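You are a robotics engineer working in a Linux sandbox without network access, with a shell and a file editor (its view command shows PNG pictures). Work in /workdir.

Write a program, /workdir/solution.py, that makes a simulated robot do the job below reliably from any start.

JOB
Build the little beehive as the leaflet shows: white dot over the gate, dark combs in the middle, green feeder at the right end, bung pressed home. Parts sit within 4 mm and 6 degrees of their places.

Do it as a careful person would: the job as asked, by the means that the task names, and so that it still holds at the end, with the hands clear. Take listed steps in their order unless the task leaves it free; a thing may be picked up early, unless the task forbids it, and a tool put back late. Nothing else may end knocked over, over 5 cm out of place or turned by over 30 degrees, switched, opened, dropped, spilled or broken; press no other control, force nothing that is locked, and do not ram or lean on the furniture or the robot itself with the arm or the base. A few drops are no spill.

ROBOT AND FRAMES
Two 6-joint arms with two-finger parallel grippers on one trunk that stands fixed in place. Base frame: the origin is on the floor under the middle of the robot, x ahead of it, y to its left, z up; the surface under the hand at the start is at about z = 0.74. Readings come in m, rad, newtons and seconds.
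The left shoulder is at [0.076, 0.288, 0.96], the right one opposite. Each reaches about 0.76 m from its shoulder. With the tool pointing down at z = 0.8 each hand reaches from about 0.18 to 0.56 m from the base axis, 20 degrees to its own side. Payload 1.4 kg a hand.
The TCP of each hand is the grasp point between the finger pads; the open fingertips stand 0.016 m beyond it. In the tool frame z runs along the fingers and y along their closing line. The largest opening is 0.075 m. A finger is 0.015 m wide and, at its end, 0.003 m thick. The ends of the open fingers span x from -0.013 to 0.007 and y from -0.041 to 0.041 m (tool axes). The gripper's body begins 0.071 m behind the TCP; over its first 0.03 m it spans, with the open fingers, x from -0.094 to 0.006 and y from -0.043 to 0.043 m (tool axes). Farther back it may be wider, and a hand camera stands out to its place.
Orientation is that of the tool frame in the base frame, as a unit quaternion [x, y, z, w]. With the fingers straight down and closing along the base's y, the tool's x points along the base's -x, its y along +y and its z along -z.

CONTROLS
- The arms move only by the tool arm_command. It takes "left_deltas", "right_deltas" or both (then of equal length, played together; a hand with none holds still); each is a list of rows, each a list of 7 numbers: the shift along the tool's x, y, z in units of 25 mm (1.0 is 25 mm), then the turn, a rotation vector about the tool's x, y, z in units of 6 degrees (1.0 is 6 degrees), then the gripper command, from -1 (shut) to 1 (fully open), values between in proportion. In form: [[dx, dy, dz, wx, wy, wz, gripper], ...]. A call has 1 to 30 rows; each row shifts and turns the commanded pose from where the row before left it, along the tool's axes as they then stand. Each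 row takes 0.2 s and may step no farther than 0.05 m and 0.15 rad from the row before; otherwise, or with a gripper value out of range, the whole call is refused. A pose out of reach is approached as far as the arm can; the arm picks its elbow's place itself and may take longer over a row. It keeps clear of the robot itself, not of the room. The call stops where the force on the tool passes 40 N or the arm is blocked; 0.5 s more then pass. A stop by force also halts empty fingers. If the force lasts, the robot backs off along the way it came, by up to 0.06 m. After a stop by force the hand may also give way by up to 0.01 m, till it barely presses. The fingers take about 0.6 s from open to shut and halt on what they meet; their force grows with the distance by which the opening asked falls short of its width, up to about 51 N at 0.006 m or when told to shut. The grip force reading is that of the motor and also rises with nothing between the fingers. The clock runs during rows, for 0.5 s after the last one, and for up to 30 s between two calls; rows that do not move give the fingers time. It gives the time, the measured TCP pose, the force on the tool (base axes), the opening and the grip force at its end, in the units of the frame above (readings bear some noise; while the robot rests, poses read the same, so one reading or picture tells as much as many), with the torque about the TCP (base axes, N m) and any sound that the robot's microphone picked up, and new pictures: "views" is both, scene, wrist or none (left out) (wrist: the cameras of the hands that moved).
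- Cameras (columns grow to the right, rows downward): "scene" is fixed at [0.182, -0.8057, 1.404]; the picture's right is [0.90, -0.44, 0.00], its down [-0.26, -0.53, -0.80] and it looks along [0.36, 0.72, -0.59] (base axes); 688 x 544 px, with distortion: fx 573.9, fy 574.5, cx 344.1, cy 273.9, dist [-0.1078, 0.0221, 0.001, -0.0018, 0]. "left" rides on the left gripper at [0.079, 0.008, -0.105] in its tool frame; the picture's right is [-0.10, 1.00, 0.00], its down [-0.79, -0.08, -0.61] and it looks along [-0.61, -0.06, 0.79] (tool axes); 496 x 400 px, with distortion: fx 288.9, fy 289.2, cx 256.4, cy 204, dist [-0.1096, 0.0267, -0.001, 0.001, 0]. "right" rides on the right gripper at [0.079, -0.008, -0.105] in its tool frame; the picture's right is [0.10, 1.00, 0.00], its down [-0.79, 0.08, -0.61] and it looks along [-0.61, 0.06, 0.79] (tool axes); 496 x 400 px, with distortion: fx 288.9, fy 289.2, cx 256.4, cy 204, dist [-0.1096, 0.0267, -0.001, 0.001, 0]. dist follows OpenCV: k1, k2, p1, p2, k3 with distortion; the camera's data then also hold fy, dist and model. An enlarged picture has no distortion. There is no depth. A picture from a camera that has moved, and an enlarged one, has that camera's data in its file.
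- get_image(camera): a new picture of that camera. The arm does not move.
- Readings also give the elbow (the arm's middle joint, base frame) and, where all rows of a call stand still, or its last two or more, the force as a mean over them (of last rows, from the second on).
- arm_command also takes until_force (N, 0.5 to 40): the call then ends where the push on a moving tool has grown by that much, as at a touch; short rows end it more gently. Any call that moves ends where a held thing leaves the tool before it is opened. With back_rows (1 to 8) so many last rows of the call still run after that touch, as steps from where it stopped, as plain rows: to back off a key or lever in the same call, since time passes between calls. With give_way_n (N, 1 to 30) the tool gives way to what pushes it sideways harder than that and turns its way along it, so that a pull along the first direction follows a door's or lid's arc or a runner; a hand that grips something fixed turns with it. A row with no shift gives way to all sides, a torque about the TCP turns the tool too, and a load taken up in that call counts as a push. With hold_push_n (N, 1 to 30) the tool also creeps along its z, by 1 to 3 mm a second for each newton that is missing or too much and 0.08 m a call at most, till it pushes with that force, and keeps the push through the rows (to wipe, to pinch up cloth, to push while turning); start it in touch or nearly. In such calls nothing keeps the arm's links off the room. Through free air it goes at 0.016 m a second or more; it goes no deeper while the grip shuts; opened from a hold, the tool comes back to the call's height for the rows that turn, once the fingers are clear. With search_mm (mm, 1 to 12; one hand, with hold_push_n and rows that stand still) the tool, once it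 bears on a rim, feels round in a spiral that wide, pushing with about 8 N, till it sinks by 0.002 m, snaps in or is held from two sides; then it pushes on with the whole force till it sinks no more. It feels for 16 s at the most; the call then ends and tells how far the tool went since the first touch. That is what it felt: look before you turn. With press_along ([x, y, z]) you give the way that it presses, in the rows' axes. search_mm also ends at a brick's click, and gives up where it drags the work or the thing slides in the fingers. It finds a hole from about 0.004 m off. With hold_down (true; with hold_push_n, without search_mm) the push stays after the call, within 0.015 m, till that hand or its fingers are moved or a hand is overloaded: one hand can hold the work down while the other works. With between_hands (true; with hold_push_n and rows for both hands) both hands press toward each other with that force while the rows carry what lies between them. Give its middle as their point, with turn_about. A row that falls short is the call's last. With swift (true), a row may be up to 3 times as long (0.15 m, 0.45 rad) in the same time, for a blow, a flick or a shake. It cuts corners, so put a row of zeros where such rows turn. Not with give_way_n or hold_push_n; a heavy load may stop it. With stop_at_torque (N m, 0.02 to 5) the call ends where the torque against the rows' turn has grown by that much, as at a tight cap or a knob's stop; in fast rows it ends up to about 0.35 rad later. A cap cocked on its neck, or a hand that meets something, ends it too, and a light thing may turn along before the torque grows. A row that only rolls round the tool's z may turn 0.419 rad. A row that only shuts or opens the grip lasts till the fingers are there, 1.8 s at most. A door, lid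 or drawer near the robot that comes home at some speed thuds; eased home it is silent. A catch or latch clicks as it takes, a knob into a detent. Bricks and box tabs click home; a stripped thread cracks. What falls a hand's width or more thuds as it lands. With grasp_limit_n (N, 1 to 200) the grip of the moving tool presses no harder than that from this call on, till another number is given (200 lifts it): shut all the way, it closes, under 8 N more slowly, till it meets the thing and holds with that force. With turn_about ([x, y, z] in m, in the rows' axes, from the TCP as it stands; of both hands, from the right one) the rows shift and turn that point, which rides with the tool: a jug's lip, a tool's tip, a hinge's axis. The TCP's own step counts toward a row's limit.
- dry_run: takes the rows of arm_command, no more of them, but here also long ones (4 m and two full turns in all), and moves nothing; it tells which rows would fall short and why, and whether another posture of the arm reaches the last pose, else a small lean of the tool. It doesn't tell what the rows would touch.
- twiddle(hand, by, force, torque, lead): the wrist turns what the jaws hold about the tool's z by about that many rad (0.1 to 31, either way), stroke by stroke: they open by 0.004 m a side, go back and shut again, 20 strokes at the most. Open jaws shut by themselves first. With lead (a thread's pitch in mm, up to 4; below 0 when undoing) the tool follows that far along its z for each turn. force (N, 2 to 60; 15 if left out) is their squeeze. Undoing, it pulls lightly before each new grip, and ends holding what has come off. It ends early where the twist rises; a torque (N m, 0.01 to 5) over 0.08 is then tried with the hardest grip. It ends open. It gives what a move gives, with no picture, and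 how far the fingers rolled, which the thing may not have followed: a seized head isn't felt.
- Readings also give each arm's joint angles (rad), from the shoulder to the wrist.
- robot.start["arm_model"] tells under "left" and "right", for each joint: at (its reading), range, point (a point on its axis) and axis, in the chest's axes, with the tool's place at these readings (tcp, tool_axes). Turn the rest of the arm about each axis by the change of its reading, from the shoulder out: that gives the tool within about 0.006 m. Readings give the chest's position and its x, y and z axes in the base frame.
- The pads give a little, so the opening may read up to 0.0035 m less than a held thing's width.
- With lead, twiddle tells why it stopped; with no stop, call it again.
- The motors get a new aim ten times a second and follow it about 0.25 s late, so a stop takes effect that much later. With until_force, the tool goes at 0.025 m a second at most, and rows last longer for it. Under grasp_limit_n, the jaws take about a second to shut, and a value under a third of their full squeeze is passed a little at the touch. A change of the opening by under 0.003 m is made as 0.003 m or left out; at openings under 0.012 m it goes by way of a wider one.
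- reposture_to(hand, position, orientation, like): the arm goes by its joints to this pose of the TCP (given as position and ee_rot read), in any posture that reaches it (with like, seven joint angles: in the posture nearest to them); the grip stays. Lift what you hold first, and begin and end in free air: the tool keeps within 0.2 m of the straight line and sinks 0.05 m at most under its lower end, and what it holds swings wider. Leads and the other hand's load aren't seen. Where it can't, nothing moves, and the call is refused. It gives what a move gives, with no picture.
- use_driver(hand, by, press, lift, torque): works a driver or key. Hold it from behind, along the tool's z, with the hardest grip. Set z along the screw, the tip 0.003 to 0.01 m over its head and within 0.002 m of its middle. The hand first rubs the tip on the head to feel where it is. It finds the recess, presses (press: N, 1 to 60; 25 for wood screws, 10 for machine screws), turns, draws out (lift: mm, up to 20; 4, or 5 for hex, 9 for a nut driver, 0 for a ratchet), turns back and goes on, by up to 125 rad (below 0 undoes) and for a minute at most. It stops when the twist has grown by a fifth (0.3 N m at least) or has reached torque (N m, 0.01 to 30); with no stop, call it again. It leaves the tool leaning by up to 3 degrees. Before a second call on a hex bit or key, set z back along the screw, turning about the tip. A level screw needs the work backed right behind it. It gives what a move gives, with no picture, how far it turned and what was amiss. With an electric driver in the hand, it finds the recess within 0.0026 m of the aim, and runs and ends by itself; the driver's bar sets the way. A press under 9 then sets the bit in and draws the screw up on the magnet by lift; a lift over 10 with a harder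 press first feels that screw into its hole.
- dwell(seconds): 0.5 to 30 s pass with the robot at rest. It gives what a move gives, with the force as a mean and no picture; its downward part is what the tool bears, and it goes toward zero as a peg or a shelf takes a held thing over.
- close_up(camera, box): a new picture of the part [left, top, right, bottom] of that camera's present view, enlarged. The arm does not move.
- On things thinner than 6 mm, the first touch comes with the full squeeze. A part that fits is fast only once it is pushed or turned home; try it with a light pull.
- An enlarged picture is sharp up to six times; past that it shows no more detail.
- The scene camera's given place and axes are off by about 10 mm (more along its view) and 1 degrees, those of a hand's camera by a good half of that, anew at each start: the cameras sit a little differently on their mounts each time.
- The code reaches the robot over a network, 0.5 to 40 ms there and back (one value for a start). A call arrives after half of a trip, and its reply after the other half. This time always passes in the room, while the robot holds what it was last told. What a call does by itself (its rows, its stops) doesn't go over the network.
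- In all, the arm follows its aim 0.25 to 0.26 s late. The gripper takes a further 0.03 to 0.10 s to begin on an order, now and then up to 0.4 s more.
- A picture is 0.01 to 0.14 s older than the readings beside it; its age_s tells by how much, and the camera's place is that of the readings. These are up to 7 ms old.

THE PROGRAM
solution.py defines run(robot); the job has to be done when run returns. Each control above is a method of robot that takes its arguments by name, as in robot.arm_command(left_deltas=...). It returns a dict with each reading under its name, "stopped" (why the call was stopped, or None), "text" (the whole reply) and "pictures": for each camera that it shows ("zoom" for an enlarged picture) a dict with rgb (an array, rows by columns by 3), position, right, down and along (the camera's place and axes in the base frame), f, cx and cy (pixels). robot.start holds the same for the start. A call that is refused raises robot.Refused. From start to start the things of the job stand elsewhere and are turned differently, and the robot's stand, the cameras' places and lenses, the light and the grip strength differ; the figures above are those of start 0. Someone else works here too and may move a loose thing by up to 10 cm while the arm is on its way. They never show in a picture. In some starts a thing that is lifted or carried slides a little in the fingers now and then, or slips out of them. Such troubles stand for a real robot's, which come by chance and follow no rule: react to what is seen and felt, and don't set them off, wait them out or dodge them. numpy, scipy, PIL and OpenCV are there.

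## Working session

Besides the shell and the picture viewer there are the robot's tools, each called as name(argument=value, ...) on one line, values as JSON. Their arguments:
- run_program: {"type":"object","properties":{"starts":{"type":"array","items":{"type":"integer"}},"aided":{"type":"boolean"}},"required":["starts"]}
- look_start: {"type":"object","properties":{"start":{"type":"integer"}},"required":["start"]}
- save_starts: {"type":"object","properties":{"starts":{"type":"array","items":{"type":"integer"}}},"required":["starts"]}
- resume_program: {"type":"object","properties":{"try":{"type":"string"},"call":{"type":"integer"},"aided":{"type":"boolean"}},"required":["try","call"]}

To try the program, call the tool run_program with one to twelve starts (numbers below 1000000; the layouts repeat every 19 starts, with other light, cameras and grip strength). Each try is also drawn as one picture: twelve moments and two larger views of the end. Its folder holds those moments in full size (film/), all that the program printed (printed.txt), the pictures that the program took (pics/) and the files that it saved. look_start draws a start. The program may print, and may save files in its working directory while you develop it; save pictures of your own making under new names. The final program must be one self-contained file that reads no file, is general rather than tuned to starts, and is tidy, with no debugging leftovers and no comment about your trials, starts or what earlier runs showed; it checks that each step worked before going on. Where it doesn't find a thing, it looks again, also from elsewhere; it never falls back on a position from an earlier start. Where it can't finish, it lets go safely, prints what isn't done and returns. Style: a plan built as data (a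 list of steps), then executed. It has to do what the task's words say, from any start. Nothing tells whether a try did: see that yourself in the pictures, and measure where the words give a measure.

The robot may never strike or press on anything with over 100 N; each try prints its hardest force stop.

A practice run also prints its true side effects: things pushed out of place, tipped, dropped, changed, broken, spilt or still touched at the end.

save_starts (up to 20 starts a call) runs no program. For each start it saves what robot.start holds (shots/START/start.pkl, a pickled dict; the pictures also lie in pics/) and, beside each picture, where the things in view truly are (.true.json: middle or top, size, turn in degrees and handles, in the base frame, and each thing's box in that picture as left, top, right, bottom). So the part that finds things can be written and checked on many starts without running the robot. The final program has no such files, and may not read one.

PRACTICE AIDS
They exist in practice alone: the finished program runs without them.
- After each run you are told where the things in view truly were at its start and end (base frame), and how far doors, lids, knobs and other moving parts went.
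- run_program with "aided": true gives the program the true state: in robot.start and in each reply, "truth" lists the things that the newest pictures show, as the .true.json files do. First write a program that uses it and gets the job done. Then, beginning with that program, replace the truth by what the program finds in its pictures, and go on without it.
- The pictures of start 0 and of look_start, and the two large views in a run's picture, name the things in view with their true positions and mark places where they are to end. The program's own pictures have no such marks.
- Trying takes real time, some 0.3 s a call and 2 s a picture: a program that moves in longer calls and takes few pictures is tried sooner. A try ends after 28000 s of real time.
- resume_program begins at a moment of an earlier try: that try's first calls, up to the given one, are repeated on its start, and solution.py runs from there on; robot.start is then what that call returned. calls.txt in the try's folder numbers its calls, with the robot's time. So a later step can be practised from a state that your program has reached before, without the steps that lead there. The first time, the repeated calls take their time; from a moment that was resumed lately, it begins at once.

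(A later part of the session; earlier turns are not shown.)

```bash
cd /workdir/dev; cat s6_plan.py
```

```text
from s5_find import *  #dev

# ---------------------------------------------------------------- the parts, and how to hold them

LEANS = (12, 25, 35, 45, 54, 62, 70)
ROUND = range(0, 360, 20)
LIFT, SLIDE = False, True
TIP = (3, 0, 12)


def hand_spheres(opening):
    """Centres and radii of spheres that cover a hand."""
    body = [(-44, 0, -120, 33), (-44, 0, -165, 36), (-44, 0, -225, 42), (10, 0, -114, 10), (35, 0, -114, 10), (60, 0, -114, 11)]
    body += [(x, y, z, 8) for x, z in ((85.5, -106.5), (88.5, -123.5), (78.5, -116.5), (95.5, -113.5)) for y in (-12, 12)]
    body += [(x, y, -78, 17) for x in (-82, -44, -7) for y in (-29, 0, 29)]
    finger = [(x, 14, -62, 9) for x in (-69, -46, -23, 0)] + [(x, 12, -46, 8) for x in (-53, -26, 1)]
    finger += [(-38, 8, -30, 6.5), (2, 8, -30, 6.5)]
    tip = [(-22, 3.3, -12, 3.3), (5, 3.3, -12, 3.3), (-13, 2.5, 0, 2.5), (5, 2.5, 0, 2.5), (-3.5, 1.5, 14, 1.5), (5.4, 1.5, 14, 1.5)]
    rows = np.array(body + [(x, s * (y + 500 * opening), z, r) for x, y, z, r in finger + tip for s in (-1, 1)]) / 1000
    return rows[:, :3], rows[:, 3]


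CENTRES, RADII = hand_spheres(0)
FINGERS = CENTRES[:, 2] > -0.04
RADII, COUNTS = RADII + np.where(FINGERS, -0.003, 0.002), np.where(FINGERS, 2.0, 1.0)


def distances(P, bodies, far=0.07):
    """How far points are from the nearest body, up to `far`."""
    flat_P = P.reshape(-1, 3)
    d = np.full(len(flat_P), far)
    low = np.nonzero(flat_P[:, 2] < max([apply(b.T, b.shape.corners)[:, 2].max() for b in bodies] + [-9]) + far)[0]
    x, y, z = flat_P[low].T.copy()
    for body in bodies:
        box = apply(body.T, body.shape.corners)
        (x0, y0, z0), (x1, y1, z1) = box.min(0) - far, box.max(0) + far
        near = low[(x > x0) & (x < x1) & (y > y0) & (y < y1) & (z > z0) & (z < z1)]
        for chunk in np.array_split(near, len(near) // 20000 + 1) if len(near) else ():
            d[chunk] = np.minimum(d[chunk], body.shape.depth(apply(inv(body.T), flat_P[chunk])))
    return d.reshape(P.shape[:-1])


def carried(T, P):
    """Points (..., n, 3) that ride on poses (..., 4, 4)."""
    return P @ np.swapaxes(T[..., :3, :3], -1, -2) + T[..., None, :3, 3]


def raised(T, height):
    T = T.copy()
    T[..., 2, 3] += height
    return T


def crowding(clear):
    """The cost of passing this close to something."""
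    return np.where(clear < 0, np.inf, 2.5 * np.maximum(1 - clear / 0.014, 0) ** 2)


class Kind:
    """A sort of part: its shape, how many ways round it looks the same, its weight, and its grasps.

    Each spot is (point, headings, width, opening, cost, whether the part may only be slid), in mm and degrees;
    `pad` is the point between the fingers that goes there.
    """

    def __init__(self, shape, turns=1, weight=0.0, rise=0.03, spots=(), pad=(0, 0, 0), passable=False, skews=()):
        self.shape, self.turns, self.weight, self.rise, self.skews = shape, turns, weight, rise, skews
        self.round = turns > 2
        size = shape.hi - shape.lo
        grid = [np.linspace(a, b, int(n / 0.022) + 2) for a, b, n in zip(shape.lo, shape.hi, size)]
        P = np.stack(np.meshgrid(*grid), -1).reshape(-1, 3)
        self.skin = P[((P == shape.lo) | (P == shape.hi)).any(1)]
        rows = [(pose(np.array(point) / 1000, tool_axes(*np.radians([heading, lean]))) @ pose(np.array(pad) / -1000),
                 width / 1000, opening / 1000, cost + (lean / 48) ** 2, slide)
                for point, headings, width, opening, cost, slide in spots for heading in headings for lean in LEANS]
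        if rows:
            G, width, opening, cost, slide = (np.array(column) for column in zip(*rows))
            spheres = np.array([hand_spheres(each)[0] for each in opening])
            P = carried(G, spheres)
            own = np.min([distances(P + UP * h, [Body("", shape, np.eye(4))]) for h in (0, 0.02, 0.045)], 0) - RADII
            cost = cost + crowding(own[:, ~FINGERS].min(1))
            ok = np.isfinite(cost)
            self.G, self.width, self.opening, self.cost, self.slide, self.spheres, P = (
                each[ok] for each in (G, width, opening, cost, slide, spheres, P))
            apart = np.array([(np.linalg.norm(p[:, None] - P[:, None], axis=3) - RADII - RADII[:, None]).min((1, 2))
                              for p in P]) if passable else None
            self.clash = None if apart is None else crowding(0.5 * (apart - 0.016))

    def unlike(self, G):
        """How far each grasp is from this one."""
        return ((self.G - G) ** 2).sum((1, 2)) / 0.05 + ((self.G - G)[:, :3, 3] ** 2).sum(1) / 0.02 ** 2

    def nearest(self, G):
        """The grasp for lifting that is most like this one."""
        return np.where(self.slide, np.inf, self.unlike(G)).argmin()

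    def skewed(self, angle):
        """The grasps with the hand turned about the upright; it reaches farther, for the closing fingers squeeze the part outward."""
        S = self.G.copy()
        S[:, :3, 3] += 0.035 * abs(angle) ** 1.5 * unit(self.G[:, :3, 2] * (1, 1, 0))
        S[:, :3, :3] = rz(angle) @ self.G[:, :3, :3]
        return S

    def copies(self, T):
        """The poses in which the part looks the same."""
        return np.array([T @ flat(0, 0, 0, 2 * math.pi * k / self.turns) for k in range(self.turns)])


def frame_kind(shape):
    spots = [((0, y, 99), (h,), 18, 31, (y / 36) ** 2, LIFT)
             for h in (90, -90) for y in np.sign(h) * np.array([-42, -28, -14, 0, 20])]
    return Kind(shape, 2, 0.8, 0.11, spots, passable=True)


def make_kinds():
    posts = [((x, -68, 36), (0, 90, 180, 270), 20, 42, cost, way) for x in (-34, 34) for cost, way in ((8, LIFT), (0, SLIDE))]
    rails = [((x, 96.6, 36), (0, 180), 11, 34, 1, SLIDE) for x in (-70, 0, 70)]
    rails += [((x, y, 36), (90, 270), 11, 34, 1, SLIDE) for x in (-124.8, 124.8) for y in (-15, 50)]
    walls = [((x, y, 100), (0, 180), 14, 40, (x / 40) ** 2, LIFT) for x in (-68, -34, 0, 34, 68) for y in (-66, 66)]
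    walls += [((x, y, 98), (90, 270), 14, 40, 3 + abs(y) / 20, LIFT) for x in (-111, 111) for y in (-30, 0, 30)]
    handle = [((x, 0, 85), (0, 180), 20, 46, (x / 30) ** 2, LIFT) for x in (-39, -30, -16, 0, 16, 30, 39)]
    handle += [((x, 0, 93), (0, 180), 20, 46, 0, SLIDE) for x in (-24, 0, 24)]
    return {
        "floor": Kind(floor_shape(), 1, 3.5, 0.025, posts + rails),
        "gate": Kind(gate_shape(), 2, 0.2, 0.035, [((x, 0, 36), (0, 180), 8, 32, abs(x) / 8, LIFT) for x in (-12, 0, 12)]),
        "box": Kind(box_shape(), 1, 3.6, 0.05, walls),
        "comb": frame_kind(frame_shape(DARK, 9.9)),
        "foundation": frame_kind(frame_shape(PINE, 1)),
        "feeder": frame_kind(feeder_shape()),
        "crown board": Kind(crown_shape(), 2, 1.3, 0.03, [((0, 0, 15), ROUND, 52, 75, 0, LIFT)], TIP),
        "bung": Kind(bung_shape(), len(ROUND), 0.2, 0.04, [((0, 0, 22), ROUND, 38, 58, 0, LIFT)], TIP),
        "roof": Kind(roof_shape(), 2, 3.5, 0.075, handle, passable=True, skews=(15, 28, 40, 50)),
        "frame": Kind(any_frame_shape(), 2),
        "rack": Kind(rack_shape(), 2), "gate block": Kind(holder_shape(), 2), "leaflet": Kind(leaflet_shape())}


class Part(Body):
    def __init__(self, name, kind, T):
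        super().__init__(name, kind.shape, T)
        self.kind, self.snapped, self.pushes, self.haunts = kind, False, 0, []
        self.troubled, self.fallen = False, False  # whether handling it went wrong; whether it lies where it slipped to
        self.alarms = 0  # how often it seemed to have been moved
        self.sureness = 0.0 if name in ("floor", "box", "frame") else np.inf  # of its way round, or a frame's sort
        self.votes = np.zeros(3)


# ---------------------------------------------------------------- planning

HANDS = tuple(SIDE)
REGRASP, HANDOVER = 9.0, 6.0
SKIMP = 0.015  # by how much less than usual a part may be lifted at the end of an arm's reach


def spacing(T, shape, bodies):
    """The least gap, seen from above, between a shape's outline at poses (..., 4, 4) and the bodies' outlines."""
    mine = carried(T, shape.corners)[..., :2]
    least = np.full(T.shape[:-2], 1.0)
    for body in bodies:
        theirs = apply(body.T, body.shape.corners)[:, :2]
        axes = np.concatenate([np.broadcast_to(body.T[:2, :3], T[..., :2, :3].shape), T[..., :2, :3]], -1)
        axes = axes / np.maximum(np.linalg.norm(axes, axis=-2, keepdims=True), 0.3)
        a, b = mine @ axes, theirs @ axes
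        apart = np.maximum(a.min(-2) - b.max(-2), b.min(-2) - a.max(-2))
        least = np.minimum(least, np.where(np.linalg.norm(axes, axis=-2) > 0.9, apart, -1).max(-1))
    return least


def level_poses(x, y, z, yaw):
    x, y, z, yaw = np.broadcast_arrays(x, y, z, yaw)
    T = np.tile(np.eye(4), x.shape + (1, 1))
    T[..., 0, 0], T[..., 0, 1], T[..., 1, 0], T[..., 1, 1] = np.cos(yaw), -np.sin(yaw), np.sin(yaw), np.cos(yaw)
    T[..., :3, 3] = np.stack([x, y, z], -1)
    return T


class Planner:
    """Chooses grasps, resting places on the way and the hive's site, from what the arms can reach."""

    def __init__(self, arms, room, parts):
        self.arms, self.room, self.parts, self.rng = arms, room, parts, np.random.default_rng(0)
        self.table, self.shunned, self.least_toil = None, {}, -np.inf
        self.daring = False  # whether to make do with the last of the arms' reach, and with less room

    def map_table(self, seen):
        """Notes the area that the things stand on and, from the points seen of it, where the table begins."""
        used = np.vstack([apply(part.T, part.shape.corners)[:, :2] for part in self.parts])
        self.table = ConvexHull(used).equations
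        near = min(np.percentile(seen[:, 0], 0.1), used[:, 0].min()) - 0.015
        self.room[0].local = pose((max(near - self.room[0].shape.lo[0], 0.0), 0, 0))

    def others(self, part):
        """The parts that stay behind when this one is taken."""
        return [other for other in self.parts if part not in other.line() and not isinstance(other.line()[-1], Arm)]

    def on_table(self, T, shape):
        """Whether the shape keeps to the area that the things stood on at first, which is surely table."""
        P = carried(T, shape.corners)[..., :2]
        return (P @ self.table[:, :2].T + self.table[:, 2]).max((-1, -2)) < 0.02

    def holding(self, kind, stations, bodies, rise, itself=(), spheres=None, spare=0.07):
        """The cost [station, hand, grasp] of holding a part at each station, and of lifting it straight up.

        It rises steeply where a joint has less than `spare` (rad) left.
        """
        T = (stations[:, None] if stations.ndim == 3 else stations) @ kind.G
        cost = np.empty((len(T), 2, len(kind.G)))
        above, barely = (raised(T, np.where(kind.slide, 0.03, max(height, 0.04))) for height in (rise, rise - SKIMP))
        for h, arm in enumerate(self.arms.values()):
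            margin, least = arm.joints_for(T)[1], -0.01 if self.daring else 0.02
            ok = margin > least
            margin[ok] = np.minimum(margin[ok], arm.joints_for(above[ok])[1] + 0.02)
            cost[:, h] = np.where(margin > least, 3 * np.maximum(1 - margin / 0.3, 0) ** 2 + 200 * np.maximum(spare - margin, 0), np.inf)
            short = ok & (margin <= least)
            cost[:, h][short] = np.where(arm.joints_for(barely[short])[1] > least - 0.02, 6 + 200 * spare, np.inf)
        s, g = np.nonzero(np.isfinite(cost).any(1))
        P = carried(T[s, g], kind.spheres[g] if spheres is None else spheres)
        d = np.minimum(distances(P, bodies), distances(P + 0.035 * UP, bodies))
        d = np.minimum(d, distances(P, itself) + np.where(FINGERS, -0.002, 0.008))
        cost[s, :, g] += crowding(((d - RADII) * COUNTS).min(1) / (1 + kind.weight / 5) + 0.003 * self.daring)[:, None]
        return cost + kind.cost / 2

    def stuck(self, part, stations):
        """The cost [station, 1, grasp] of sliding: infinite where something stands in the straight way."""
        start, others, t = part.T, self.others(part), np.linspace(0.15, 0.85, 6)[:, None]
        turn = wrap(np.arctan2(stations[:, 1, 0], stations[:, 0, 0]) - yaw_of(start))
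        p = start[:3, 3] + t[..., None] * (stations[:, :3, 3] - start[:3, 3])
        way = level_poses(p[..., 0], p[..., 1], TABLE_Z, yaw_of(start) + t * turn)
        free = (spacing(way, part.shape, others) > min(0.004, spacing(start, part.shape, others))).all(0) & (start[2, 2] > 0.998)
        return np.where(part.kind.slide & ~free[:, None, None], np.inf, 0)

    def picking(self, part, starts):
        """The cost [hand, grasp] of taking a part, and the turn by which the closing fingers are to set it straight."""
        kind, others = part.kind, self.others(part)
        riders = [other for other in self.parts if other.parent is part]
        cost = self.holding(kind, starts, others + riders + self.room, kind.rise).min(0)
        skew = np.zeros(cost.shape)
        for angle in np.radians([s * a for a in kind.skews for s in (-1, 1)]):
            turned = starts[:, None] @ kind.skewed(angle) @ np.linalg.inv(kind.G)
            wide = self.holding(kind, turned, others + self.room, kind.rise, [part], hand_spheres(OPEN)[0])
            room = spacing(turned, kind.shape, others)[:, None]
            wide = (wide + np.where(room > -0.012, 450 * np.maximum(0.012 - room, 0), np.inf)).min(0) + 2.5 + 10 * angle ** 2
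            cost, skew = np.minimum(cost, wide), np.where(wide < cost, angle, skew)
        return cost + self.shunned.get(part, 0.0), skew

    def shun(self, part, hand, g):
        """Makes a grasp that failed, and those much like it, less attractive."""
        alike, part.troubled = np.exp(-part.kind.unlike(part.kind.G[g])), True
        self.shunned[part] = self.shunned.get(part, 0.0) + 2.5 * np.outer(np.array(HANDS) == hand, alike)

    def table_stations(self, part, count):
        """Free places on the table near a part, upright."""
        n = 6000
        x, y = (part.T[:2, 3] + self.rng.normal(size=(n, 2)) * self.rng.uniform(0.02, 0.16, (n, 1))).T
        T = level_poses(x, y, TABLE_Z, self.rng.uniform(0, 2 * math.pi, n))
        return T[self.on_table(T, part.shape) & (spacing(T, part.shape, self.others(part)) > 0.02)][:count]

    def air_stations(self, part):
        """Places between the two arms where a part may change hands."""
        T = level_poses(*np.meshgrid((0.35, 0.4, 0.45), (-0.06, 0, 0.06), (0.87, 0.92, 0.96), np.radians(range(0, 360, 20))))
        T = T.reshape(-1, 4, 4)
        return T[distances(carried(T, part.kind.skin), self.others(part) + self.room).min(1) > 0.04]

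    def ways(self, part, starts, far):
        """All ways of coming to hold a part: rounds of (cost [hand, grasp], the moves that lead to each)."""
        kind, others = part.kind, self.others(part)
        if isinstance(part.parent, Arm):
            cost = np.full((2, len(kind.G)), np.inf)
            cost[HANDS.index(part.parent.side), kind.nearest(inv(part.local))] = 0.0
            rounds = [(cost, lambda h, g: [])]
        else:
            cost, skew = self.picking(part, starts)
            rounds = [(cost, lambda h, g: [("take", HANDS[h], g, skew[h, g])])]
        if not far:
            return rounds
        table = self.table_stations(part, 260)
        at_table = self.holding(kind, table, others + self.room, kind.rise)
        moved = 8 * np.linalg.norm(table[:, :2, 3] - part.T[:2, 3], axis=1)

        def regrasp(cost, moves, extra):
            down = (cost + at_table + extra).reshape(len(table), -1)
            up = (down.min(1) + moved + REGRASP)[:, None, None] + at_table

            def trace(h, g):
                s = up[:, h, g].argmin()
                return moves(*np.unravel_index(down[s].argmin(), cost.shape)) + [("put", table[s]), ("take", HANDS[h], g, 0)]
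            return up.min(0), trace

        def handover(cost, moves):
            taking = at_air + self.shunned.get(part, 0.0) + HANDOVER
            across = (cost + at_air)[:, ::-1, :, None] + kind.clash + taking[:, :, None, :]

            def trace(h, g):
                s, first = np.unravel_index(across[:, h, :, g].argmin(), across[:, h, :, g].shape)
                return moves(1 - h, first) + [("pass", air[s], HANDS[h], g)]
            return across.min((0, 2)), trace

        if len(table):
            rounds.append(regrasp(*rounds[0], self.stuck(part, table)))
            rounds.append(regrasp(*rounds[1], 0.0))
        if kind.clash is not None:
            air = self.air_stations(part)
            at_air = self.holding(kind, air, others + self.room, 0.0) + np.where(kind.slide, np.inf, 0)
            rounds += [handover(*each) for each in rounds] if len(air) else []
        return rounds

    def route(self, part, goal, afresh=False):
        """The cheapest list of moves that brings a part to its goal, or None; `afresh` asks for another grasp."""
        kind, others, goals, moves = part.kind, self.others(part), part.kind.copies(goal), None
        for far, self.daring in ((False, False), (True, False), (True, True)):
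            placing = self.holding(kind, goals, others + self.room, kind.rise, spheres=hand_spheres(kind.width.max())[0])
            placing += np.where(kind.slide & (goal[2, 3] > TABLE_Z + 0.005), np.inf, 0)
            placing += self.stuck(part, goals)
            rounds = self.ways(part, part.T[None], far)
            total = np.array([cost + placing for cost, _ in rounds])
            total[0] += 30 * afresh
            if total.min() < (np.inf if far else REGRASP):
                k, s, h, g = np.unravel_index(total.argmin(), total.shape)
                self.last = total.min()  #dev
                moves = rounds[k][1](h, g) + [("put", goals[s])]
                break
        self.daring = False
        return moves

    def site(self, jobs, leeway):
        """Where to build: the pose of the floor from which all (part, place on the floor) are easiest to do.

        The floor may stay where it is if that costs no more than `leeway` over the site that was chosen before.
        """
        floor = jobs[0][0]
        ways = [[cost for cost, _ in self.ways(part, part.kind.copies(part.T), not part.kind.round)] for part, _ in jobs]
        if self.toil(floor.T[None], jobs, ways, True, 0.08) < self.least_toil + leeway:
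            return floor.T

        def free(spots, most):
            heaps = [level_poses(*some.T[:2], TABLE_Z, some[:, 2]) for some in np.array_split(spots, len(spots) // 20000 + 1)]
            heaps = [T[self.on_table(T, floor.shape)] for T in heaps]
            return np.concatenate([T[spacing(T, floor.shape, self.others(floor)) > 0.008] for T in heaps])[:most]

        def best(sites, count, hindered=True):
            toil = [self.toil(sites[k:k + 200], jobs, ways, hindered) for k in range(0, len(sites), 200)]
            return sites[np.argsort(np.concatenate(toil))[:count]]

        spots = self.rng.uniform((0.42, -0.15, -math.pi), (0.76, 0.3, math.pi), (300000, 3))
        sites = free(spots[np.argsort(spots[:, 0] + self.rng.exponential(0.15, len(spots)))], 2500)
        sites = best(best(np.concatenate([floor.T[None], sites]), 80, False), 5)
        for _ in range(3):
            spots = np.array([(*site[:2, 3], yaw_of(site)) for site in sites] * 100)
            sites = best(np.concatenate([sites, free(spots + self.rng.normal(size=spots.shape) * (0.008, 0.008, 0.07), 40)]), 5)
        self.least_toil = self.toil(sites[:1], jobs, ways, True)[0]
        return sites[0]

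    def toil(self, sites, jobs, ways, hindered, spare=0.12):
        """The cost of building at each site; `hindered` counts in how the hive there hinders taking the parts."""
        floor = jobs[0][0]
        built, waiting = [], self.others(floor)
        total = 3 * np.maximum(1 - spacing(sites, floor.shape, waiting) / 0.03, 0) ** 2
        for (part, place), (direct, *roundabout) in zip(jobs, ways):
            kind, waiting = part.kind, [other for other in waiting if other is not part]
            roundabout = np.minimum(np.min(roundabout + [direct + 30], 0), 60.0)
            if hindered and part is not floor:
                P = carried(np.linalg.inv(sites)[:, None] @ part.T @ kind.G, kind.spheres)
                free, direct = direct.min(), direct + crowding(((distances(P, built) - RADII) * COUNTS).min(-1))[:, None]
                roundabout = roundabout + np.minimum(direct.min((1, 2), keepdims=True), 99) - min(free, 99)
            inside = crowding((distances(carried(place @ kind.G, kind.spheres), built) - RADII)[:, ~FINGERS].min(1))
            placing = self.holding(kind, sites @ place, waiting + self.room, kind.rise, spare=spare) + inside
            placing += self.stuck(part, sites) if part is floor else np.where(kind.slide, np.inf, 0)
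            stays = (sites == part.T).all((1, 2))
            total += np.where(stays, 0.0, np.minimum((np.minimum(direct, roundabout) + placing).min((1, 2)), 200))
            built.append(Body("", part.shape, place))
            self.detail = (self.detail if len(built) > 1 else []) + [total.copy()]  #dev
        self.best, self.detail = total.min(), np.diff(np.array(self.detail)[:, total.argmin()], prepend=0)  #dev
        return total

    def figure(self, arm, q):
        """Centres and radii of spheres that cover an arm at joint readings (..., 6)."""
        centres, radii = hand_spheres(arm.gap if arm.held else max(arm.gap, arm.opening))
        elbow, wrist = np.moveaxis(arm.joints_at(q)[..., 1:3, :], -2, 0)
        forearm = np.stack([elbow + t * (wrist - elbow) for t in (0, 0.25, 0.5, 0.75, 1)], -2)
        return np.concatenate([carried(arm.pose_at(q), centres), forearm], -2), np.r_[radii, np.full(5, 0.055)]

    @staticmethod
    def headroom(arm, T, height):
        """How far a hand is to rise straight up from a pose: that high, or as little less as its reach asks."""
        heights = np.linspace(height, height - SKIMP - 0.005, 9)
        margin = arm.joints_for(np.array([raised(T, each) for each in heights]))[1]
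        return heights[np.minimum(margin, 0).argmax()]

    def clearance(self, arm):
        """How far a hand, with what it holds, is from the things on the table."""
        P, radii = self.figure(arm, arm.q)
        if arm.held:
            P, radii = np.r_[P, apply(arm.held.T, arm.held.kind.skin)], np.r_[radii, np.zeros(len(arm.held.kind.skin))]
        return (distances(P, self.others(arm.held) + self.room[:1]) - radii).min()

    def refuge(self, arm):
        """The nearest place on the table where the hand can put down what it holds, or else the one it came from."""
        part = arm.held
        table = self.table_stations(part, 260)
        cost = self.holding(part.kind, table, self.others(part) + self.room, 0.0)
        cost = cost[:, HANDS.index(arm.side), part.kind.nearest(inv(part.local))]
        if not np.isfinite(cost).any():
            for parent, T in part.haunts[::-1]:
                if parent is None and arm.joints_for(T @ inv(part.local))[1] > -0.02:
                    return T
            raise Mishap(f"no room for the {part.name}")
        return table[(cost + 8 * np.linalg.norm(table[:, :2, 3] - part.T[:2, 3], axis=1)).argmin()]

    def landing(self, part):
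        """Where a part would first touch something if it were lowered straight down."""
        drops = np.arange(0, 0.4, 0.003)
        clear = distances(apply(part.T, part.kind.skin) - drops[:, None, None] * UP, self.others(part) + self.room)
        return raised(part.T, -drops[(clear.min(1) < 0).argmax()])

    def parking(self, arm, eye, watched):
        """Joint readings at which an arm is out of the way, and hides few of these points from the scene camera."""
        side = SIDE[arm.side]
        T = np.array([pose(shoulder(arm.side) + [r * math.cos(a), r * math.sin(a), z], tool_axes(a + roll, lean))
                      for a in side * np.radians([15, 35, 55, 75, 95]) for r in (0.22, 0.28) for z in (0.0, 0.05)
                      for lean in (0.1, 0.4) for roll in (-1.2, 0, 1.2)])
        q, margin = arm.joints_for(T)
        P, radii = self.figure(arm, q)
        aside = ((P - eye) ** 2).sum(-1)[..., None] - ((P - eye) @ unit(watched - eye).T) ** 2
        hidden = (aside < (radii[:, None] + 0.01) ** 2).any(1).mean(1)
        clear = (distances(P, self.room) - radii).min(1)
        return q[(hidden + 0.012 * np.abs(q[:, [0, 5]]).sum(1) + (margin < 0.15) + (clear < 0.02)).argmin()]

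    def obstacles(self, arm):
        other = self.arms[OTHER[arm.side]]
        return self.others(arm.held) + self.room + other.bodies() + ([] if other.held is None else [other.held])

    def vantage(self, arm, part):
        """A pose from which a hand's camera has a part's broad side in plain view."""
        shape, bodies = part.shape, self.obstacles(arm)
        target, corners = apply(part.T, shape.centre), apply(part.T, shape.corners)
        at = shoulder(arm.side) + [(r * math.cos(a), r * math.sin(a), z) for a in np.radians(range(-75, 76, 15))
                                   for r in (0.25, 0.33, 0.41, 0.5) for z in (-0.09, -0.02, 0.05, 0.12)]
        T = np.array([pose(p, tool_axes(math.atan2(y, x), np.clip(math.acos(-z) - 0.17, 0, 1.25)))
                      for p, (x, y, z) in zip(at, unit(target - at))])
        q, margin = arm.joints_for(T)
        P, radii = self.figure(arm, q)
        T = T[(margin > 0.1) & ((distances(P, bodies, 0.11) - radii).min(1) > 0.045)]
        if not len(T):
            raise Mishap(f"no view of the {part.name}")
        eyes, screens = (T @ arm.camera.local)[:, :3, 3], [body for body in bodies if body is not part]
        hidden = [(cast(eye, unit(corners - eye), screens)[0] < np.linalg.norm(corners - eye, axis=1) - 0.01).mean() for eye in eyes]
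        facing = np.abs(unit(target - eyes) @ part.T[:3, (shape.hi - shape.lo)[:2].argmin()])
        return T[(np.linalg.norm(target - eyes, axis=1) / 0.3 - 1.5 * facing + 3 * np.array(hidden)).argmin()]

    def path(self, arm, goal, slide=False):
        """Joint readings, one a row, that lead to the goal's clear of everything, keeping a held part level."""
        held, start, bodies = arm.held, arm.q, self.obstacles(arm)
        ends = arm.pose_at(np.array([start, goal]))
        ups = held.local[:3, 2] if held else None
        t = np.linspace(0, 4, 33)
        hats = np.maximum(1 - np.abs(t[:, None] - np.arange(5)), 0)

        def trace(knots):
            """Knots (..., 3, 6) hold the progress, a shift, a turn and a lean, on top of the straight way in joints."""
            u = hats[:, 1:4] @ knots[..., :1] + hats[:, 4:]
            bump = hats[:, 1:4] @ knots[..., 1:]
            T = arm.pose_at(start + u * (goal - start))
            if held:
                want = unit((1 - u) * (ends[0, :3, :3] @ ups) + u * (ends[1, :3, :3] @ ups))
                turn = Rotation.from_rotvec(np.cross(T[..., :3, :3] @ ups, want).reshape(-1, 3))
                T[..., :3, :3] = turn.as_matrix().reshape(T[..., :3, :3].shape) @ T[..., :3, :3]
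            else:
                T[..., :3, :3] = T[..., :3, :3] @ Rotation.from_rotvec(bump.reshape(-1, 5)[:, 4:] * [0, 1, 0]).as_matrix().reshape(T[..., :3, :3].shape)
            T[..., :3, :3] = level_poses(0, 0, 0, bump[..., 3])[..., :3, :3] @ T[..., :3, :3]
            T[..., :3, 3] += bump[..., :3]
            if slide:
                T[..., 2, 3] = ends[0, 2, 3] + u[..., 0] * (ends[1, 2, 3] - ends[0, 2, 3])
            q, margin = arm.joints_for(T)
            P, radii = self.figure(arm, q)
            clear = (distances(P, bodies) - radii).min(-1)
            if held:
                skin = carried(T @ held.local, held.kind.skin)
                clear = np.minimum(clear, distances(skin, [b for b in bodies if not (slide and b is self.room[0])]).min(-1))
            steps = np.linalg.norm(np.diff(T[..., :3, 3], axis=-2), axis=-1) + 0.12 * np.abs(np.diff(q, axis=-2)).max(-1)
            gone = np.pad(np.cumsum(steps, -1), [(0, 0)] * (steps.ndim - 1) + [(1, 0)])
            slope = 0.0 if slide else 0.2
            need = np.minimum(clear[..., :1] + slope * gone, clear[..., -1:] + slope * (gone[..., -1:] - gone))
            need = np.minimum(need - 0.003, 0.003 if slide else 0.016)
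            reach = np.minimum(0.05, np.minimum(margin[..., :1], margin[..., -1:]) - 0.01)
            wrong = np.maximum(need - clear, 0) + 0.2 * np.maximum(reach - margin, 0) + np.maximum(steps.max(-1) - 0.09, 0)[..., None]
            near = (np.maximum(1 - clear[..., 1:] / 0.035, 0) ** 2 * steps).sum(-1)
            return gone[..., -1] + 4 * near + 60 * wrong.sum(-1), wrong.max(-1), q, gone, clear

        best = np.zeros((3, 6))
        best[:, 0] = (0.25, 0.5, 0.75)
        cost, wrong, q, gone, clear = trace(best)
        sigma = np.array([0.15, 0.05, 0.05, 0.05, 0.2, 0.2]) * (0.4 if slide else 1.0)
        for attempt in range(14):
            if wrong <= 0 and (cost < 1.35 * gone[-1] or attempt >= 4):
                break
            scale = self.rng.uniform(0.1, 1.0 if attempt % 4 < 2 else 0.4, (40, 1, 1))
            knots = best + sigma * scale * (self.rng.normal(size=(40, 3, 6)) + self.rng.normal(size=(40, 1, 6)))
            if attempt == 0:
                knots[:20, :, 0] = (0.02, 0.5, 0.98)
                knots[:20, :, 3] = np.linspace(0.02, 0.17, 20)[:, None]
                knots[:20:2, :, [1, 2, 4, 5]] = 0
            knots[..., 0] = np.clip(knots[..., 0], 0, 1)
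            tried = trace(knots)
            k = tried[0].argmin()
            if tried[0][k] < cost:
                best, (cost, wrong, q, gone, clear) = knots[k], (each[k] for each in tried)
        if wrong > 0.004:
            raise Mishap("no free way")
        pace = np.minimum(np.clip(0.9 * clear, 0.014, 0.045), 0.012 + 0.35 * np.minimum(gone, gone[-1] - gone))
        rows = np.r_[0, np.cumsum(np.diff(gone) / pace[1:] + 1e-9)]
        at = np.linspace(0, rows[-1], int(rows[-1]) + 3)[1:]
        return np.stack([np.interp(at, rows, each) for each in q.T], -1)
```

```bash
cd /workdir/dev; cat s8_job.py
```

```text
from s7_cell import *  #dev

# ---------------------------------------------------------------- the job


class Mouth:
    """A tight spot, met `height` above the seat by the part's section at `level`. All in mm."""

    def __init__(self, height, within, level=0, aside=(0, 0)):
        self.height, self.within, self.key = height / 1000, within, pose((0, 0, level / 1000))
        tight, wide = 1.5 * np.eye(2)[np.argsort(within)]
        self.aims = (np.array([0 * tight, 0 * tight, tight, -tight, wide, -wide]) + aside) / 1000


class Step:
    """Put a part of this name on the one named `on`, at this place (mm), by way of these tight spots.

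    A part that is `guided` is set down with a light push, and one that `snaps` is then pressed home.
    One that `covers` shuts in those before it; one that goes `over` another is centred between that and its support.
    """

    def __init__(self, name, on=None, place=(0, 0, 0), mouths=(), guided=True, snaps=False, covers=False, over=None):
        self.name, self.on, self.place, self.mouths = name, on, pose(np.array(place) / 1000), mouths
        self.guided, self.snaps, self.covers, self.over = guided, snaps, covers, over
        self.play = spread((0.6, 0.6, 2.5), (1.5, 1.5, 0.6)) if guided else spread((2.5, 2.5, 0.2), (0.15, 0.15, 1.5))
        self.part, self.rounds, self.failures, self.accepted = None, 0, 0, False
        self.tries, self.aim_off = 0, np.zeros(3)  # how often it was set down; what that showed the aim to be off by


def slot(name, k):
    return Step(name, "box", (34 * (k - 3.5), 0, 11.3), [Mouth(86, (2.0, 1.5)), Mouth(13.5, (1.5, 0.5), level=85)])


def leaflet_steps():
    return [Step("floor"),
            Step("gate", "floor", (0, -68, 18.5), [Mouth(17.5, (0.6, 1.0))]),
            Step("box", "floor", (0, 17.3, 17.7), [Mouth(18, (1.2, 0.8), aside=(0, 1.7))], covers=True),
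            slot("comb", 3), slot("comb", 4),
            slot("foundation", 1), slot("foundation", 2), slot("foundation", 5),
            slot("feeder", 6),
            Step("crown board", "box", (0, 0, 110), [Mouth(0, (0.8, 0.8))], guided=False, covers=True),
            Step("bung", "crown board", (0, 0, 10.5), [Mouth(14, (0.8, 0.8))], snaps=True),
            Step("roof", "box", (0, 0, 97.6), [Mouth(21.4, (1.2, 1.2)), Mouth(0, (0.8, 0.8))], guided=False, covers=True,
                 over="crown board")]


HOVER = 0.007
LOOSE = (3, 3, 5, 2.5, 2.5, 2.5)
FINGERTIP = pose((0.0069, 0, 0.016))
PUSHES = (19, 21, 23, 25, 27, 29)
SEATED = np.array([0.0012, 0.0012, 0.0002, 0.002, 0.002, 0.012])  # the play of a guided part that has gone home
MOST_ROUNDS = 12


class Builder(Cell):
    """Carries out the steps."""

    def __init__(self, robot, steps):
        super().__init__(robot)
        self.steps, self.site, self.sliding, self.grasp, self.taken = steps, None, False, None, None

    def holder(self):
        return next((arm for arm in self.arms.values() if arm.held), None)

    def check_grip(self, arm):
        if arm.gap < 0.003:
            raise Mishap(f"the {arm.held.name} slipped out")

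    def carry(self, arm, T):
        """Takes the held part to a pose."""
        self.travel(arm, T @ inv(arm.held.local), self.sliding)
        self.check_grip(arm)

    # ------------------------------------------------------------ taking and leaving

    def approach(self, arm, part, G):
        """Goes over a grasp, and makes sure that nothing has been moved meanwhile."""
        expected = part.T
        self.travel(arm, raised(expected @ G, 0.04))
        if not self.survey():
            self.look(arm, part)
            if gap(expected, part.T)[0] < 0.02:
                return
        self.grasp = None
        raise Mishap("something has been moved")

    def close_on(self, arm, part, g, G):
        """Goes down over a grasp and shuts the fingers."""
        arm.settle(raised(part.T @ G, 0.04), LOOSE, tries=3)
        arm.glide(part.T @ G)
        miss = arm.settle(part.T @ G, (2.5, 1.5, 1.8, 2, 2, 2), tries=5)
        self.note("at grasp", miss_of(arm.T, part.T @ G))  #dev
        if miss > 3:
            raise Mishap(f"the fingers did not get to the {part.name}")
        arm.grip(0.0)
        self.note("gap", arm.gap)  #dev
        if not -0.005 < arm.gap - part.kind.width[g] < 0.006:
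            self.doubt(part, spread(4, 3))
            raise Mishap(f"the fingers missed the {part.name}")

    def hold(self, arm, part, g):
        """Counts a part as held, and as centred between the fingers."""
        if part.parent not in self.arms.values():
            part.haunts.append((part.parent, part.local))
        part.attach(arm)
        part.local = shifted(part.local, (0, -(part.local @ part.kind.G[g])[1, 3], 0))
        arm.held, self.taken, part.fallen = part, inv(part.kind.G[g]), False
        self.belief.reset(part, self.in_hand(arm, (2.5, 0.8, 2.5), 2.5))
        arm.unsettle(spread(1.5, 0.4))

    def take(self, part, hand, g, skew):
        arm, kind, support = self.arms[hand], part.kind, part.parent
        self.park(self.arms[OTHER[hand]])
        G = kind.skewed(skew)[g]
        self.grasp, arm.opening = (part, hand, g), OPEN if skew else kind.opening[g]
        self.approach(arm, part, G)
        self.close_on(arm, part, g, G)
        self.hold(arm, part, g)
        self.sliding = kind.slide[g]
        if skew:
            self.check_swing(arm, part, g)
        if support is not None:
            self.doubt(support.line()[-1], FLAT)
        if not self.sliding:
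            arm.servo.bear(kind.weight)
            arm.glide(raised(arm.T, self.planner.headroom(arm, arm.T, kind.rise)))
            self.check_grip(arm)
            self.look(arm, part)

    def check_swing(self, arm, part, g):
        """Sees where a part that the fingers have swung round sits in them; held by its very end, it is drawn back and left."""
        part.local = inv(part.kind.G[g])
        station = part.T
        self.doubt(part, spread((14, 1, 2), (0, 0, 8)))
        arm.relax(arm.q)
        self.look(arm, part)
        if abs(inv(part.local)[0, 3]) > part.kind.G[:, 0, 3].max() + 0.005:
            self.sliding, self.grasp = True, None
            arm.glide(shifted(arm.T, (station - part.T)[:3, 3] * (1, 1, 0)), 0.005, learn=False)
            self.leave(arm, station)
            raise Mishap(f"the {part.name} has to be taken anew")
        part.haunts.append((None, flat(*part.T[:2, 3], TABLE_Z, yaw_of(part.T))))

    def let_go(self, arm, q, play, support=None):
        part = arm.held
        arm.relax(q)
        self.check_grip(arm)
        arm.grip(min(arm.gap + play, OPEN))
        part.attach(support)
        arm.held, self.sliding = None, False
        if support is None:
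            part.T = flat(*part.T[:2, 3], TABLE_Z, yaw_of(part.T))
        self.belief.reset(part, 16 * FLAT if support is None else spread(3, 2))
        arm.unsettle(spread(1.5, 0.4))

    def back_off(self, arm):
        """Draws the hand up and, at the end of the arm's reach, a little inward."""
        inward = unit((shoulder(arm.side) - arm.T[:3, 3]) * (1, 1, 0))
        for way in [height * UP for height in (0.045, 0.03)] + [0.03 * UP + back * inward for back in (0.004, 0.008, 0.015)]:
            if arm.joints_for(shifted(arm.T, way))[1] > -0.02:
                return arm.glide(shifted(arm.T, way), learn=False)

    def pass_over(self, part, station, hand, g):
        giver, arm, kind = self.holder(), self.arms[hand], part.kind
        self.park(arm)
        self.carry(giver, station)
        giver.settle(station, (6, 6, 6, 2, 2, 3), part.local, tries=3)
        self.look(giver, part)
        self.grasp, arm.opening = (part, hand, g), kind.opening[g]
        self.travel(arm, raised(part.T @ kind.G[g], 0.04))
        self.look(arm, part)
        self.close_on(arm, part, g, kind.G[g])
        giver.held = None
        self.hold(arm, part, g)
        giver.relax(giver.q)
        arm.relax(arm.q, kind.weight)
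        giver.grip(kind.opening[g] + 0.01)
        self.back_off(giver)
        self.park(giver)
        self.check_grip(arm)
        self.look(arm, part)

    def set_down(self, part, station):
        """Puts the held part on the table."""
        arm = self.holder()
        self.carry(arm, raised(station, 0.002 if self.sliding else 0.025))
        self.look(arm, part)
        if self.sliding:
            arm.settle(station, (4, 4, 9, 5, 5, 1.5), part.local, tries=3)
        else:
            arm.settle(raised(station, 0.02), (4, 4, 6, 1.5, 1.5, 2), part.local, tries=4)
        self.leave(arm, station)

    def leave(self, arm, station):
        """Lowers the held part to a place just beneath it, and lets go."""
        part = arm.held
        if not self.sliding:
            arm.glide(raised(station, -0.004) @ inv(part.local), 0.006, learn=False)
        self.let_go(arm, arm.q, 0.02)
        self.back_off(arm)
        self.look(arm, part)

    def lay_down(self, arm):
        """Puts down a part that cannot be carried on; one that hangs askew swings level as it lands."""
        arm.held.local = self.taken
        station = self.planner.refuge(arm)
        self.carry(arm, raised(station, 0.025))
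        self.leave(arm, station)

    # ------------------------------------------------------------ fitting parts together

    def enter(self, part, support, place, mouth, guided):
        """Aims the held part at a tight spot by sight and dips it in; a guided part that catches is stirred."""
        arm = self.holder()

        def height():
            return (part.T @ mouth.key - support.T @ place @ mouth.key)[2, 3] - mouth.height

        for aim in mouth.aims:
            entry = shifted(place, np.r_[aim, mouth.height])
            if abs(height() - HOVER) > 0.005:
                arm.glide(support.T @ raised(entry, HOVER + 0.001) @ inv(part.local), 0.008, learn=False)
            for _ in range(3):
                self.look(arm, part, support)
                before = arm.q
                off = arm.settle(support.T @ entry @ mouth.key, mouth.within + (3, 1.1, 1.1, 0.7), part.local @ mouth.key, hover=HOVER)
                self.note("aimed", np.array([off]), twist(support.T @ entry @ mouth.key, part.T @ mouth.key), part, support)  #dev
                if np.abs(arm.q - before).max() < 0.025 and off < 1.5:
                    break
            if off > 3:
                raise Mishap(f"the {part.name} cannot be brought over its place")
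            q, above = arm.q, height()
            for depth in (0.008, 0.017):
                deep_enough = min(-0.0065, height() - 0.003)
                arm.dip(q, part.local @ mouth.key, above + depth)
                self.check_grip(arm)
                self.note("dipped", twist(support.T @ entry @ mouth.key, part.T @ mouth.key), part, support)  #dev
                if height() < deep_enough if mouth.height else 0.003 - depth < height() < 0.006:
                    return
            if guided:
                deep_enough = min(-0.0065, height() - 0.003)
                arm.stir(support.T @ raised(entry, -0.002) @ mouth.key, part.local @ mouth.key)
                self.check_grip(arm)
                self.doubt(support.line()[-1], FLAT)
                self.note("stirred", twist(support.T @ entry @ mouth.key, part.T @ mouth.key), part, support)  #dev
                if height() < deep_enough:
                    return
        raise Mishap(f"the {part.name} does not go in")

    def seat(self, part, step, support, place):
        """Brings the held part over its place, passes it through the tight spots, and sets it down."""
        arm = self.holder()
        over = raised(place, self.planner.headroom(arm, support.T @ place @ inv(part.local), part.kind.rise + 0.006))
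        self.carry(arm, support.T @ over)
        part.haunts.append((support, place))
        if part.kind.rise > step.mouths[0].height + 0.015:
            self.look(arm, part, support)
            arm.settle(support.T @ over, (3, 3, 6, 1.5, 1.5, 1.5), part.local, tries=3)
        for mouth in step.mouths:
            self.enter(part, support, shifted(place, -step.aim_off), mouth, step.guided)
        q = arm.q
        if step.guided:
            arm.glide(support.T @ place @ inv(part.local), 0.005, learn=False)
            q = arm.joints_for(support.T @ place @ inv(part.local))[0]
            self.note("down", twist(support.T @ place, part.T), part, support)  #dev
            arm.press(2.0, q)
            self.note("pressed", twist(support.T @ place, part.T), part, support)  #dev
        self.doubt(support.line()[-1], FLAT)
        self.let_go(arm, q, 0.008, support)
        part.local = place @ nudge(step.play @ np.linalg.solve(step.play + spread(1.5, 0.8), twist(place, part.local)))
        self.belief.reset(part, step.play)
        step.tries, step.accepted = step.tries + 1, False
        self.back_off(arm)
        self.look(arm, part, support)
        self.note("left", twist(support.T @ place, part.T), part, support)  #dev
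        if not step.guided:
            step.aim_off = np.clip(step.aim_off + 0.6 * (part.local - place)[:3, 3] * (1, 1, 0), -0.002, 0.002)
        elif self.placed(step) and not step.snaps:
            part.local = place @ nudge(np.clip(twist(place, part.local), -SEATED, SEATED))
            self.belief.reset(part, np.diag((SEATED / 2 + 0.0002) ** 2))

    def press_home(self, part):
        """Presses on a part's top with the shut fingertips, harder at each call, and listens for its snap."""
        cost = self.planner.picking(part, part.T[None])[0]
        h, g = np.unravel_index(cost.argmin(), cost.shape)
        arm = self.arms[HANDS[h]]
        self.park(self.arms[OTHER[arm.side]])
        self.grasp, arm.opening = (part, arm.side, g), 0.0
        touch = pose(part.shape.hi[2] * UP, part.kind.G[g, :3, :3]) @ pose((0.002, 0, 0))
        self.travel(arm, raised(part.T @ touch @ inv(FINGERTIP), 0.015))
        self.look(arm, part, part.parent)
        off = arm.settle(part.T @ touch, (2, 2, 3, 4, 4, 4), FINGERTIP, hover=HOVER)
        self.note("over", off, miss_of(arm.T @ FINGERTIP, part.T @ touch))  #dev
        if off > 2:
            raise Mishap(f"the fingers did not get to the {part.name}")
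        arm.dip(arm.q, FINGERTIP, (arm.T @ FINGERTIP - part.T @ touch)[2, 3] + 0.006)
        q, self.heard = arm.q, ""
        self.note("touch", miss_of(arm.T @ FINGERTIP, part.T @ touch), part, part.parent)  #dev
        try:
            arm.push(PUSHES[part.pushes], q)
        finally:
            part.pushes += 1
            part.snapped = "snap" in self.heard or part.pushes == len(PUSHES)
        self.note("push", miss_of(arm.T @ FINGERTIP, part.T @ touch), part, part.parent)  #dev
        arm.relax(q)
        self.doubt(part.parent, 4 * FLAT)
        self.back_off(arm)
        self.look(arm, part, part.parent)

    # ------------------------------------------------------------ working through the steps

    def prepare(self):
        """Gets to know the cameras and the table, and gives each step its part."""
        self.calibrate()
        self.name_frames()
        self.note("calibrated")  #dev
        self.planner.map_table(Colours(self.overview, []).table)
        pool = list(self.parts)
        for step in self.steps:
            step.part = next(part for part in pool if part.name == step.name)
            pool.remove(step.part)

    def choose_site(self, leeway):
        places = {None: np.eye(4)}
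        jobs = []
        for step in self.steps:
            places[step.name] = places[step.on] @ step.place
            if step.on is None or not self.placed(step):
                jobs.append((step.part, places[step.name]))
        self.site = self.planner.site(jobs, leeway)
        self.note("site", self.site[:2, 3] * 1000, math.degrees(yaw_of(self.site)), self.planner.detail)  #dev
        self.watch(np.r_[TABLE_TOP, apply(self.site, self.kinds["box"].skin * (1, 1, 1.8))])

    def goal(self, step):
        return self.site if step.on is None else self.part(step.on).T @ step.place

    def placed(self, step):
        part = step.part
        if part not in self.parts or part.parent in self.arms.values():
            return False
        if step.on is None:
            return self.part("box").parent is part or (self.site is not None and np.less(gap(self.site, part.T), (0.007, 0.04)).all())
        off = min((twist(goal, part.T) for goal in part.kind.copies(self.goal(step))), key=lambda off: abs(off[5]))
        aside = 0.006 if step.guided else min(0.0017 + 0.0004 * step.tries + 0.001 * step.accepted, 0.0035)
        step.accepted = (np.hypot(*off[:2]) < aside and -0.006 < off[2] < 0.0033 and np.hypot(*off[3:5]) < math.radians(3)
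                         and (part.kind.round or abs(off[5]) < math.radians(4)))
        return step.accepted

    def done(self, step):
        return self.placed(step) and (step.part.snapped or not step.snaps)

    def beyond_help(self, step):
        """Whether a part that sits on its support is best left as it is."""
        part = step.part
        loaded = part.name == "box" and len(self.group(part)) > 1
        return step.on is not None and part.parent is self.part(step.on) and (loaded or step.rounds >= MOST_ROUNDS)

    def due(self):
        """The step to work on: that of the part in hand, or else the first one that is open and not shut in."""
        over = [self.done(step) or self.beyond_help(step) for step in self.steps]
        first = max([k for k, step in enumerate(self.steps) if step.covers and over[k]], default=0)
        open_steps = [step for k, step in enumerate(self.steps) if k >= first and not over[k]]
        return next(iter([step for step in self.steps if step.part.parent in self.arms.values()] + open_steps), None)

    def advance(self, step):
        """Plans a part's way to its place, and carries it out up to where the part is next put down."""
        part = step.part
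        if step.snaps and self.placed(step):
            return self.press_home(part)
        if step.over and not step.tries:
            step.place[:2, 3] = np.clip(self.part(step.over).local[:2, 3] / 2, -0.001, 0.001)
        if step.on is None:
            self.choose_site(2 * step.rounds)
        elif step.tries or step.failures:
            self.inspect(part)
        if self.placed(step):
            return None
        moves = self.planner.route(part, self.goal(step), self.holder() is not None and step.failures % 3 == 2)
        self.note("route", part, moves)  #dev
        if moves is None and self.holder():
            return self.lay_down(self.holder())
        if moves is None:
            raise Mishap(f"the {part.name} is out of reach")
        for move in moves:
            if move[0] == "take":
                self.take(part, *move[1:])
                if move[3] and not self.sliding and part.kind.nearest(inv(part.local)) != move[2]:
                    return None
            elif move[0] == "pass":
                self.pass_over(part, *move[1:])
            elif move is moves[-1] and step.on is not None:
                support = self.part(step.on)
                places = part.kind.copies(step.place)
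                return self.seat(part, step, support, min(places, key=lambda place: gap(support.T @ place, move[1])[1]))
            else:
                if step.on is None:
                    self.site = None
                return self.set_down(part, move[1])

    def recover(self, mishap):
        """Gets the hands clear after a mishap, and notes what has to be sought."""
        if self.grasp and not isinstance(mishap, Astray):
            self.planner.shun(*self.grasp)
        self.grasp = None
        for arm in sorted(self.arms.values(), key=lambda arm: arm.held is not None):
            part = arm.held
            if part and arm.gap < 0.003:
                self.lose(part)
                arm.held, self.sliding, part.fallen = None, False, True
                arm.servo.bear(0.0)
            elif part and self.sliding:
                self.let_go(arm, arm.q, 0.02)
            if not arm.held and not arm.opening:
                arm.grip(min(max(arm.gap, 0.016) + 0.014, OPEN))
            for _ in range(3):
                if self.planner.clearance(arm) < 0.012:
                    self.back_off(arm)
        if isinstance(mishap, Astray) and mishap.part in self.parts and mishap.part.parent not in self.arms.values():
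            self.lose(mishap.part)

    def build(self):
        """Works on till all steps are done or one has failed too often."""
        mishap, step, setbacks = None, None, 0
        while setbacks < 40:
            try:
                if mishap:
                    self.recover(mishap)
                mishap = None
                if step:
                    self.survey()
                self.search()
                if self.lost:
                    return
                if self.steps[0].part is None:
                    self.prepare()
                step = self.due()
                if step is None or step.rounds >= MOST_ROUNDS:
                    return
                step.rounds += 1
                self.keep()  #dev
                self.advance(step)
            except (Mishap, self.robot.Refused) as error:
                self.note("MISHAP", error)  #dev
                mishap, setbacks = error, setbacks + 1
                if step:
                    step.failures += 1

    def keep(self):  #dev
        pass  #dev

    def finish(self):
        """Puts down what is still held, draws the hands back, and tells what is not done."""
        for attempt in range(5):
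            try:
                arm = self.holder()
                if arm and attempt < 2:
                    self.lay_down(arm)
                elif arm:
                    self.leave(arm, self.planner.landing(arm.held))
                for arm in self.arms.values():
                    self.park(arm)
                break
            except (Mishap, self.robot.Refused) as error:
                with contextlib.suppress(Mishap, self.robot.Refused):
                    self.recover(error)
        for part in self.lost:
            print(f"Not found: the {part.name}")
        undone = [step.name for step in self.steps if not self.done(step)]
        print("Not done: " + ", ".join(undone) if undone else "The beehive is built.")


def run(robot):
    builder = Builder(robot, leaflet_steps())
    builder.build()
    builder.finish()
```

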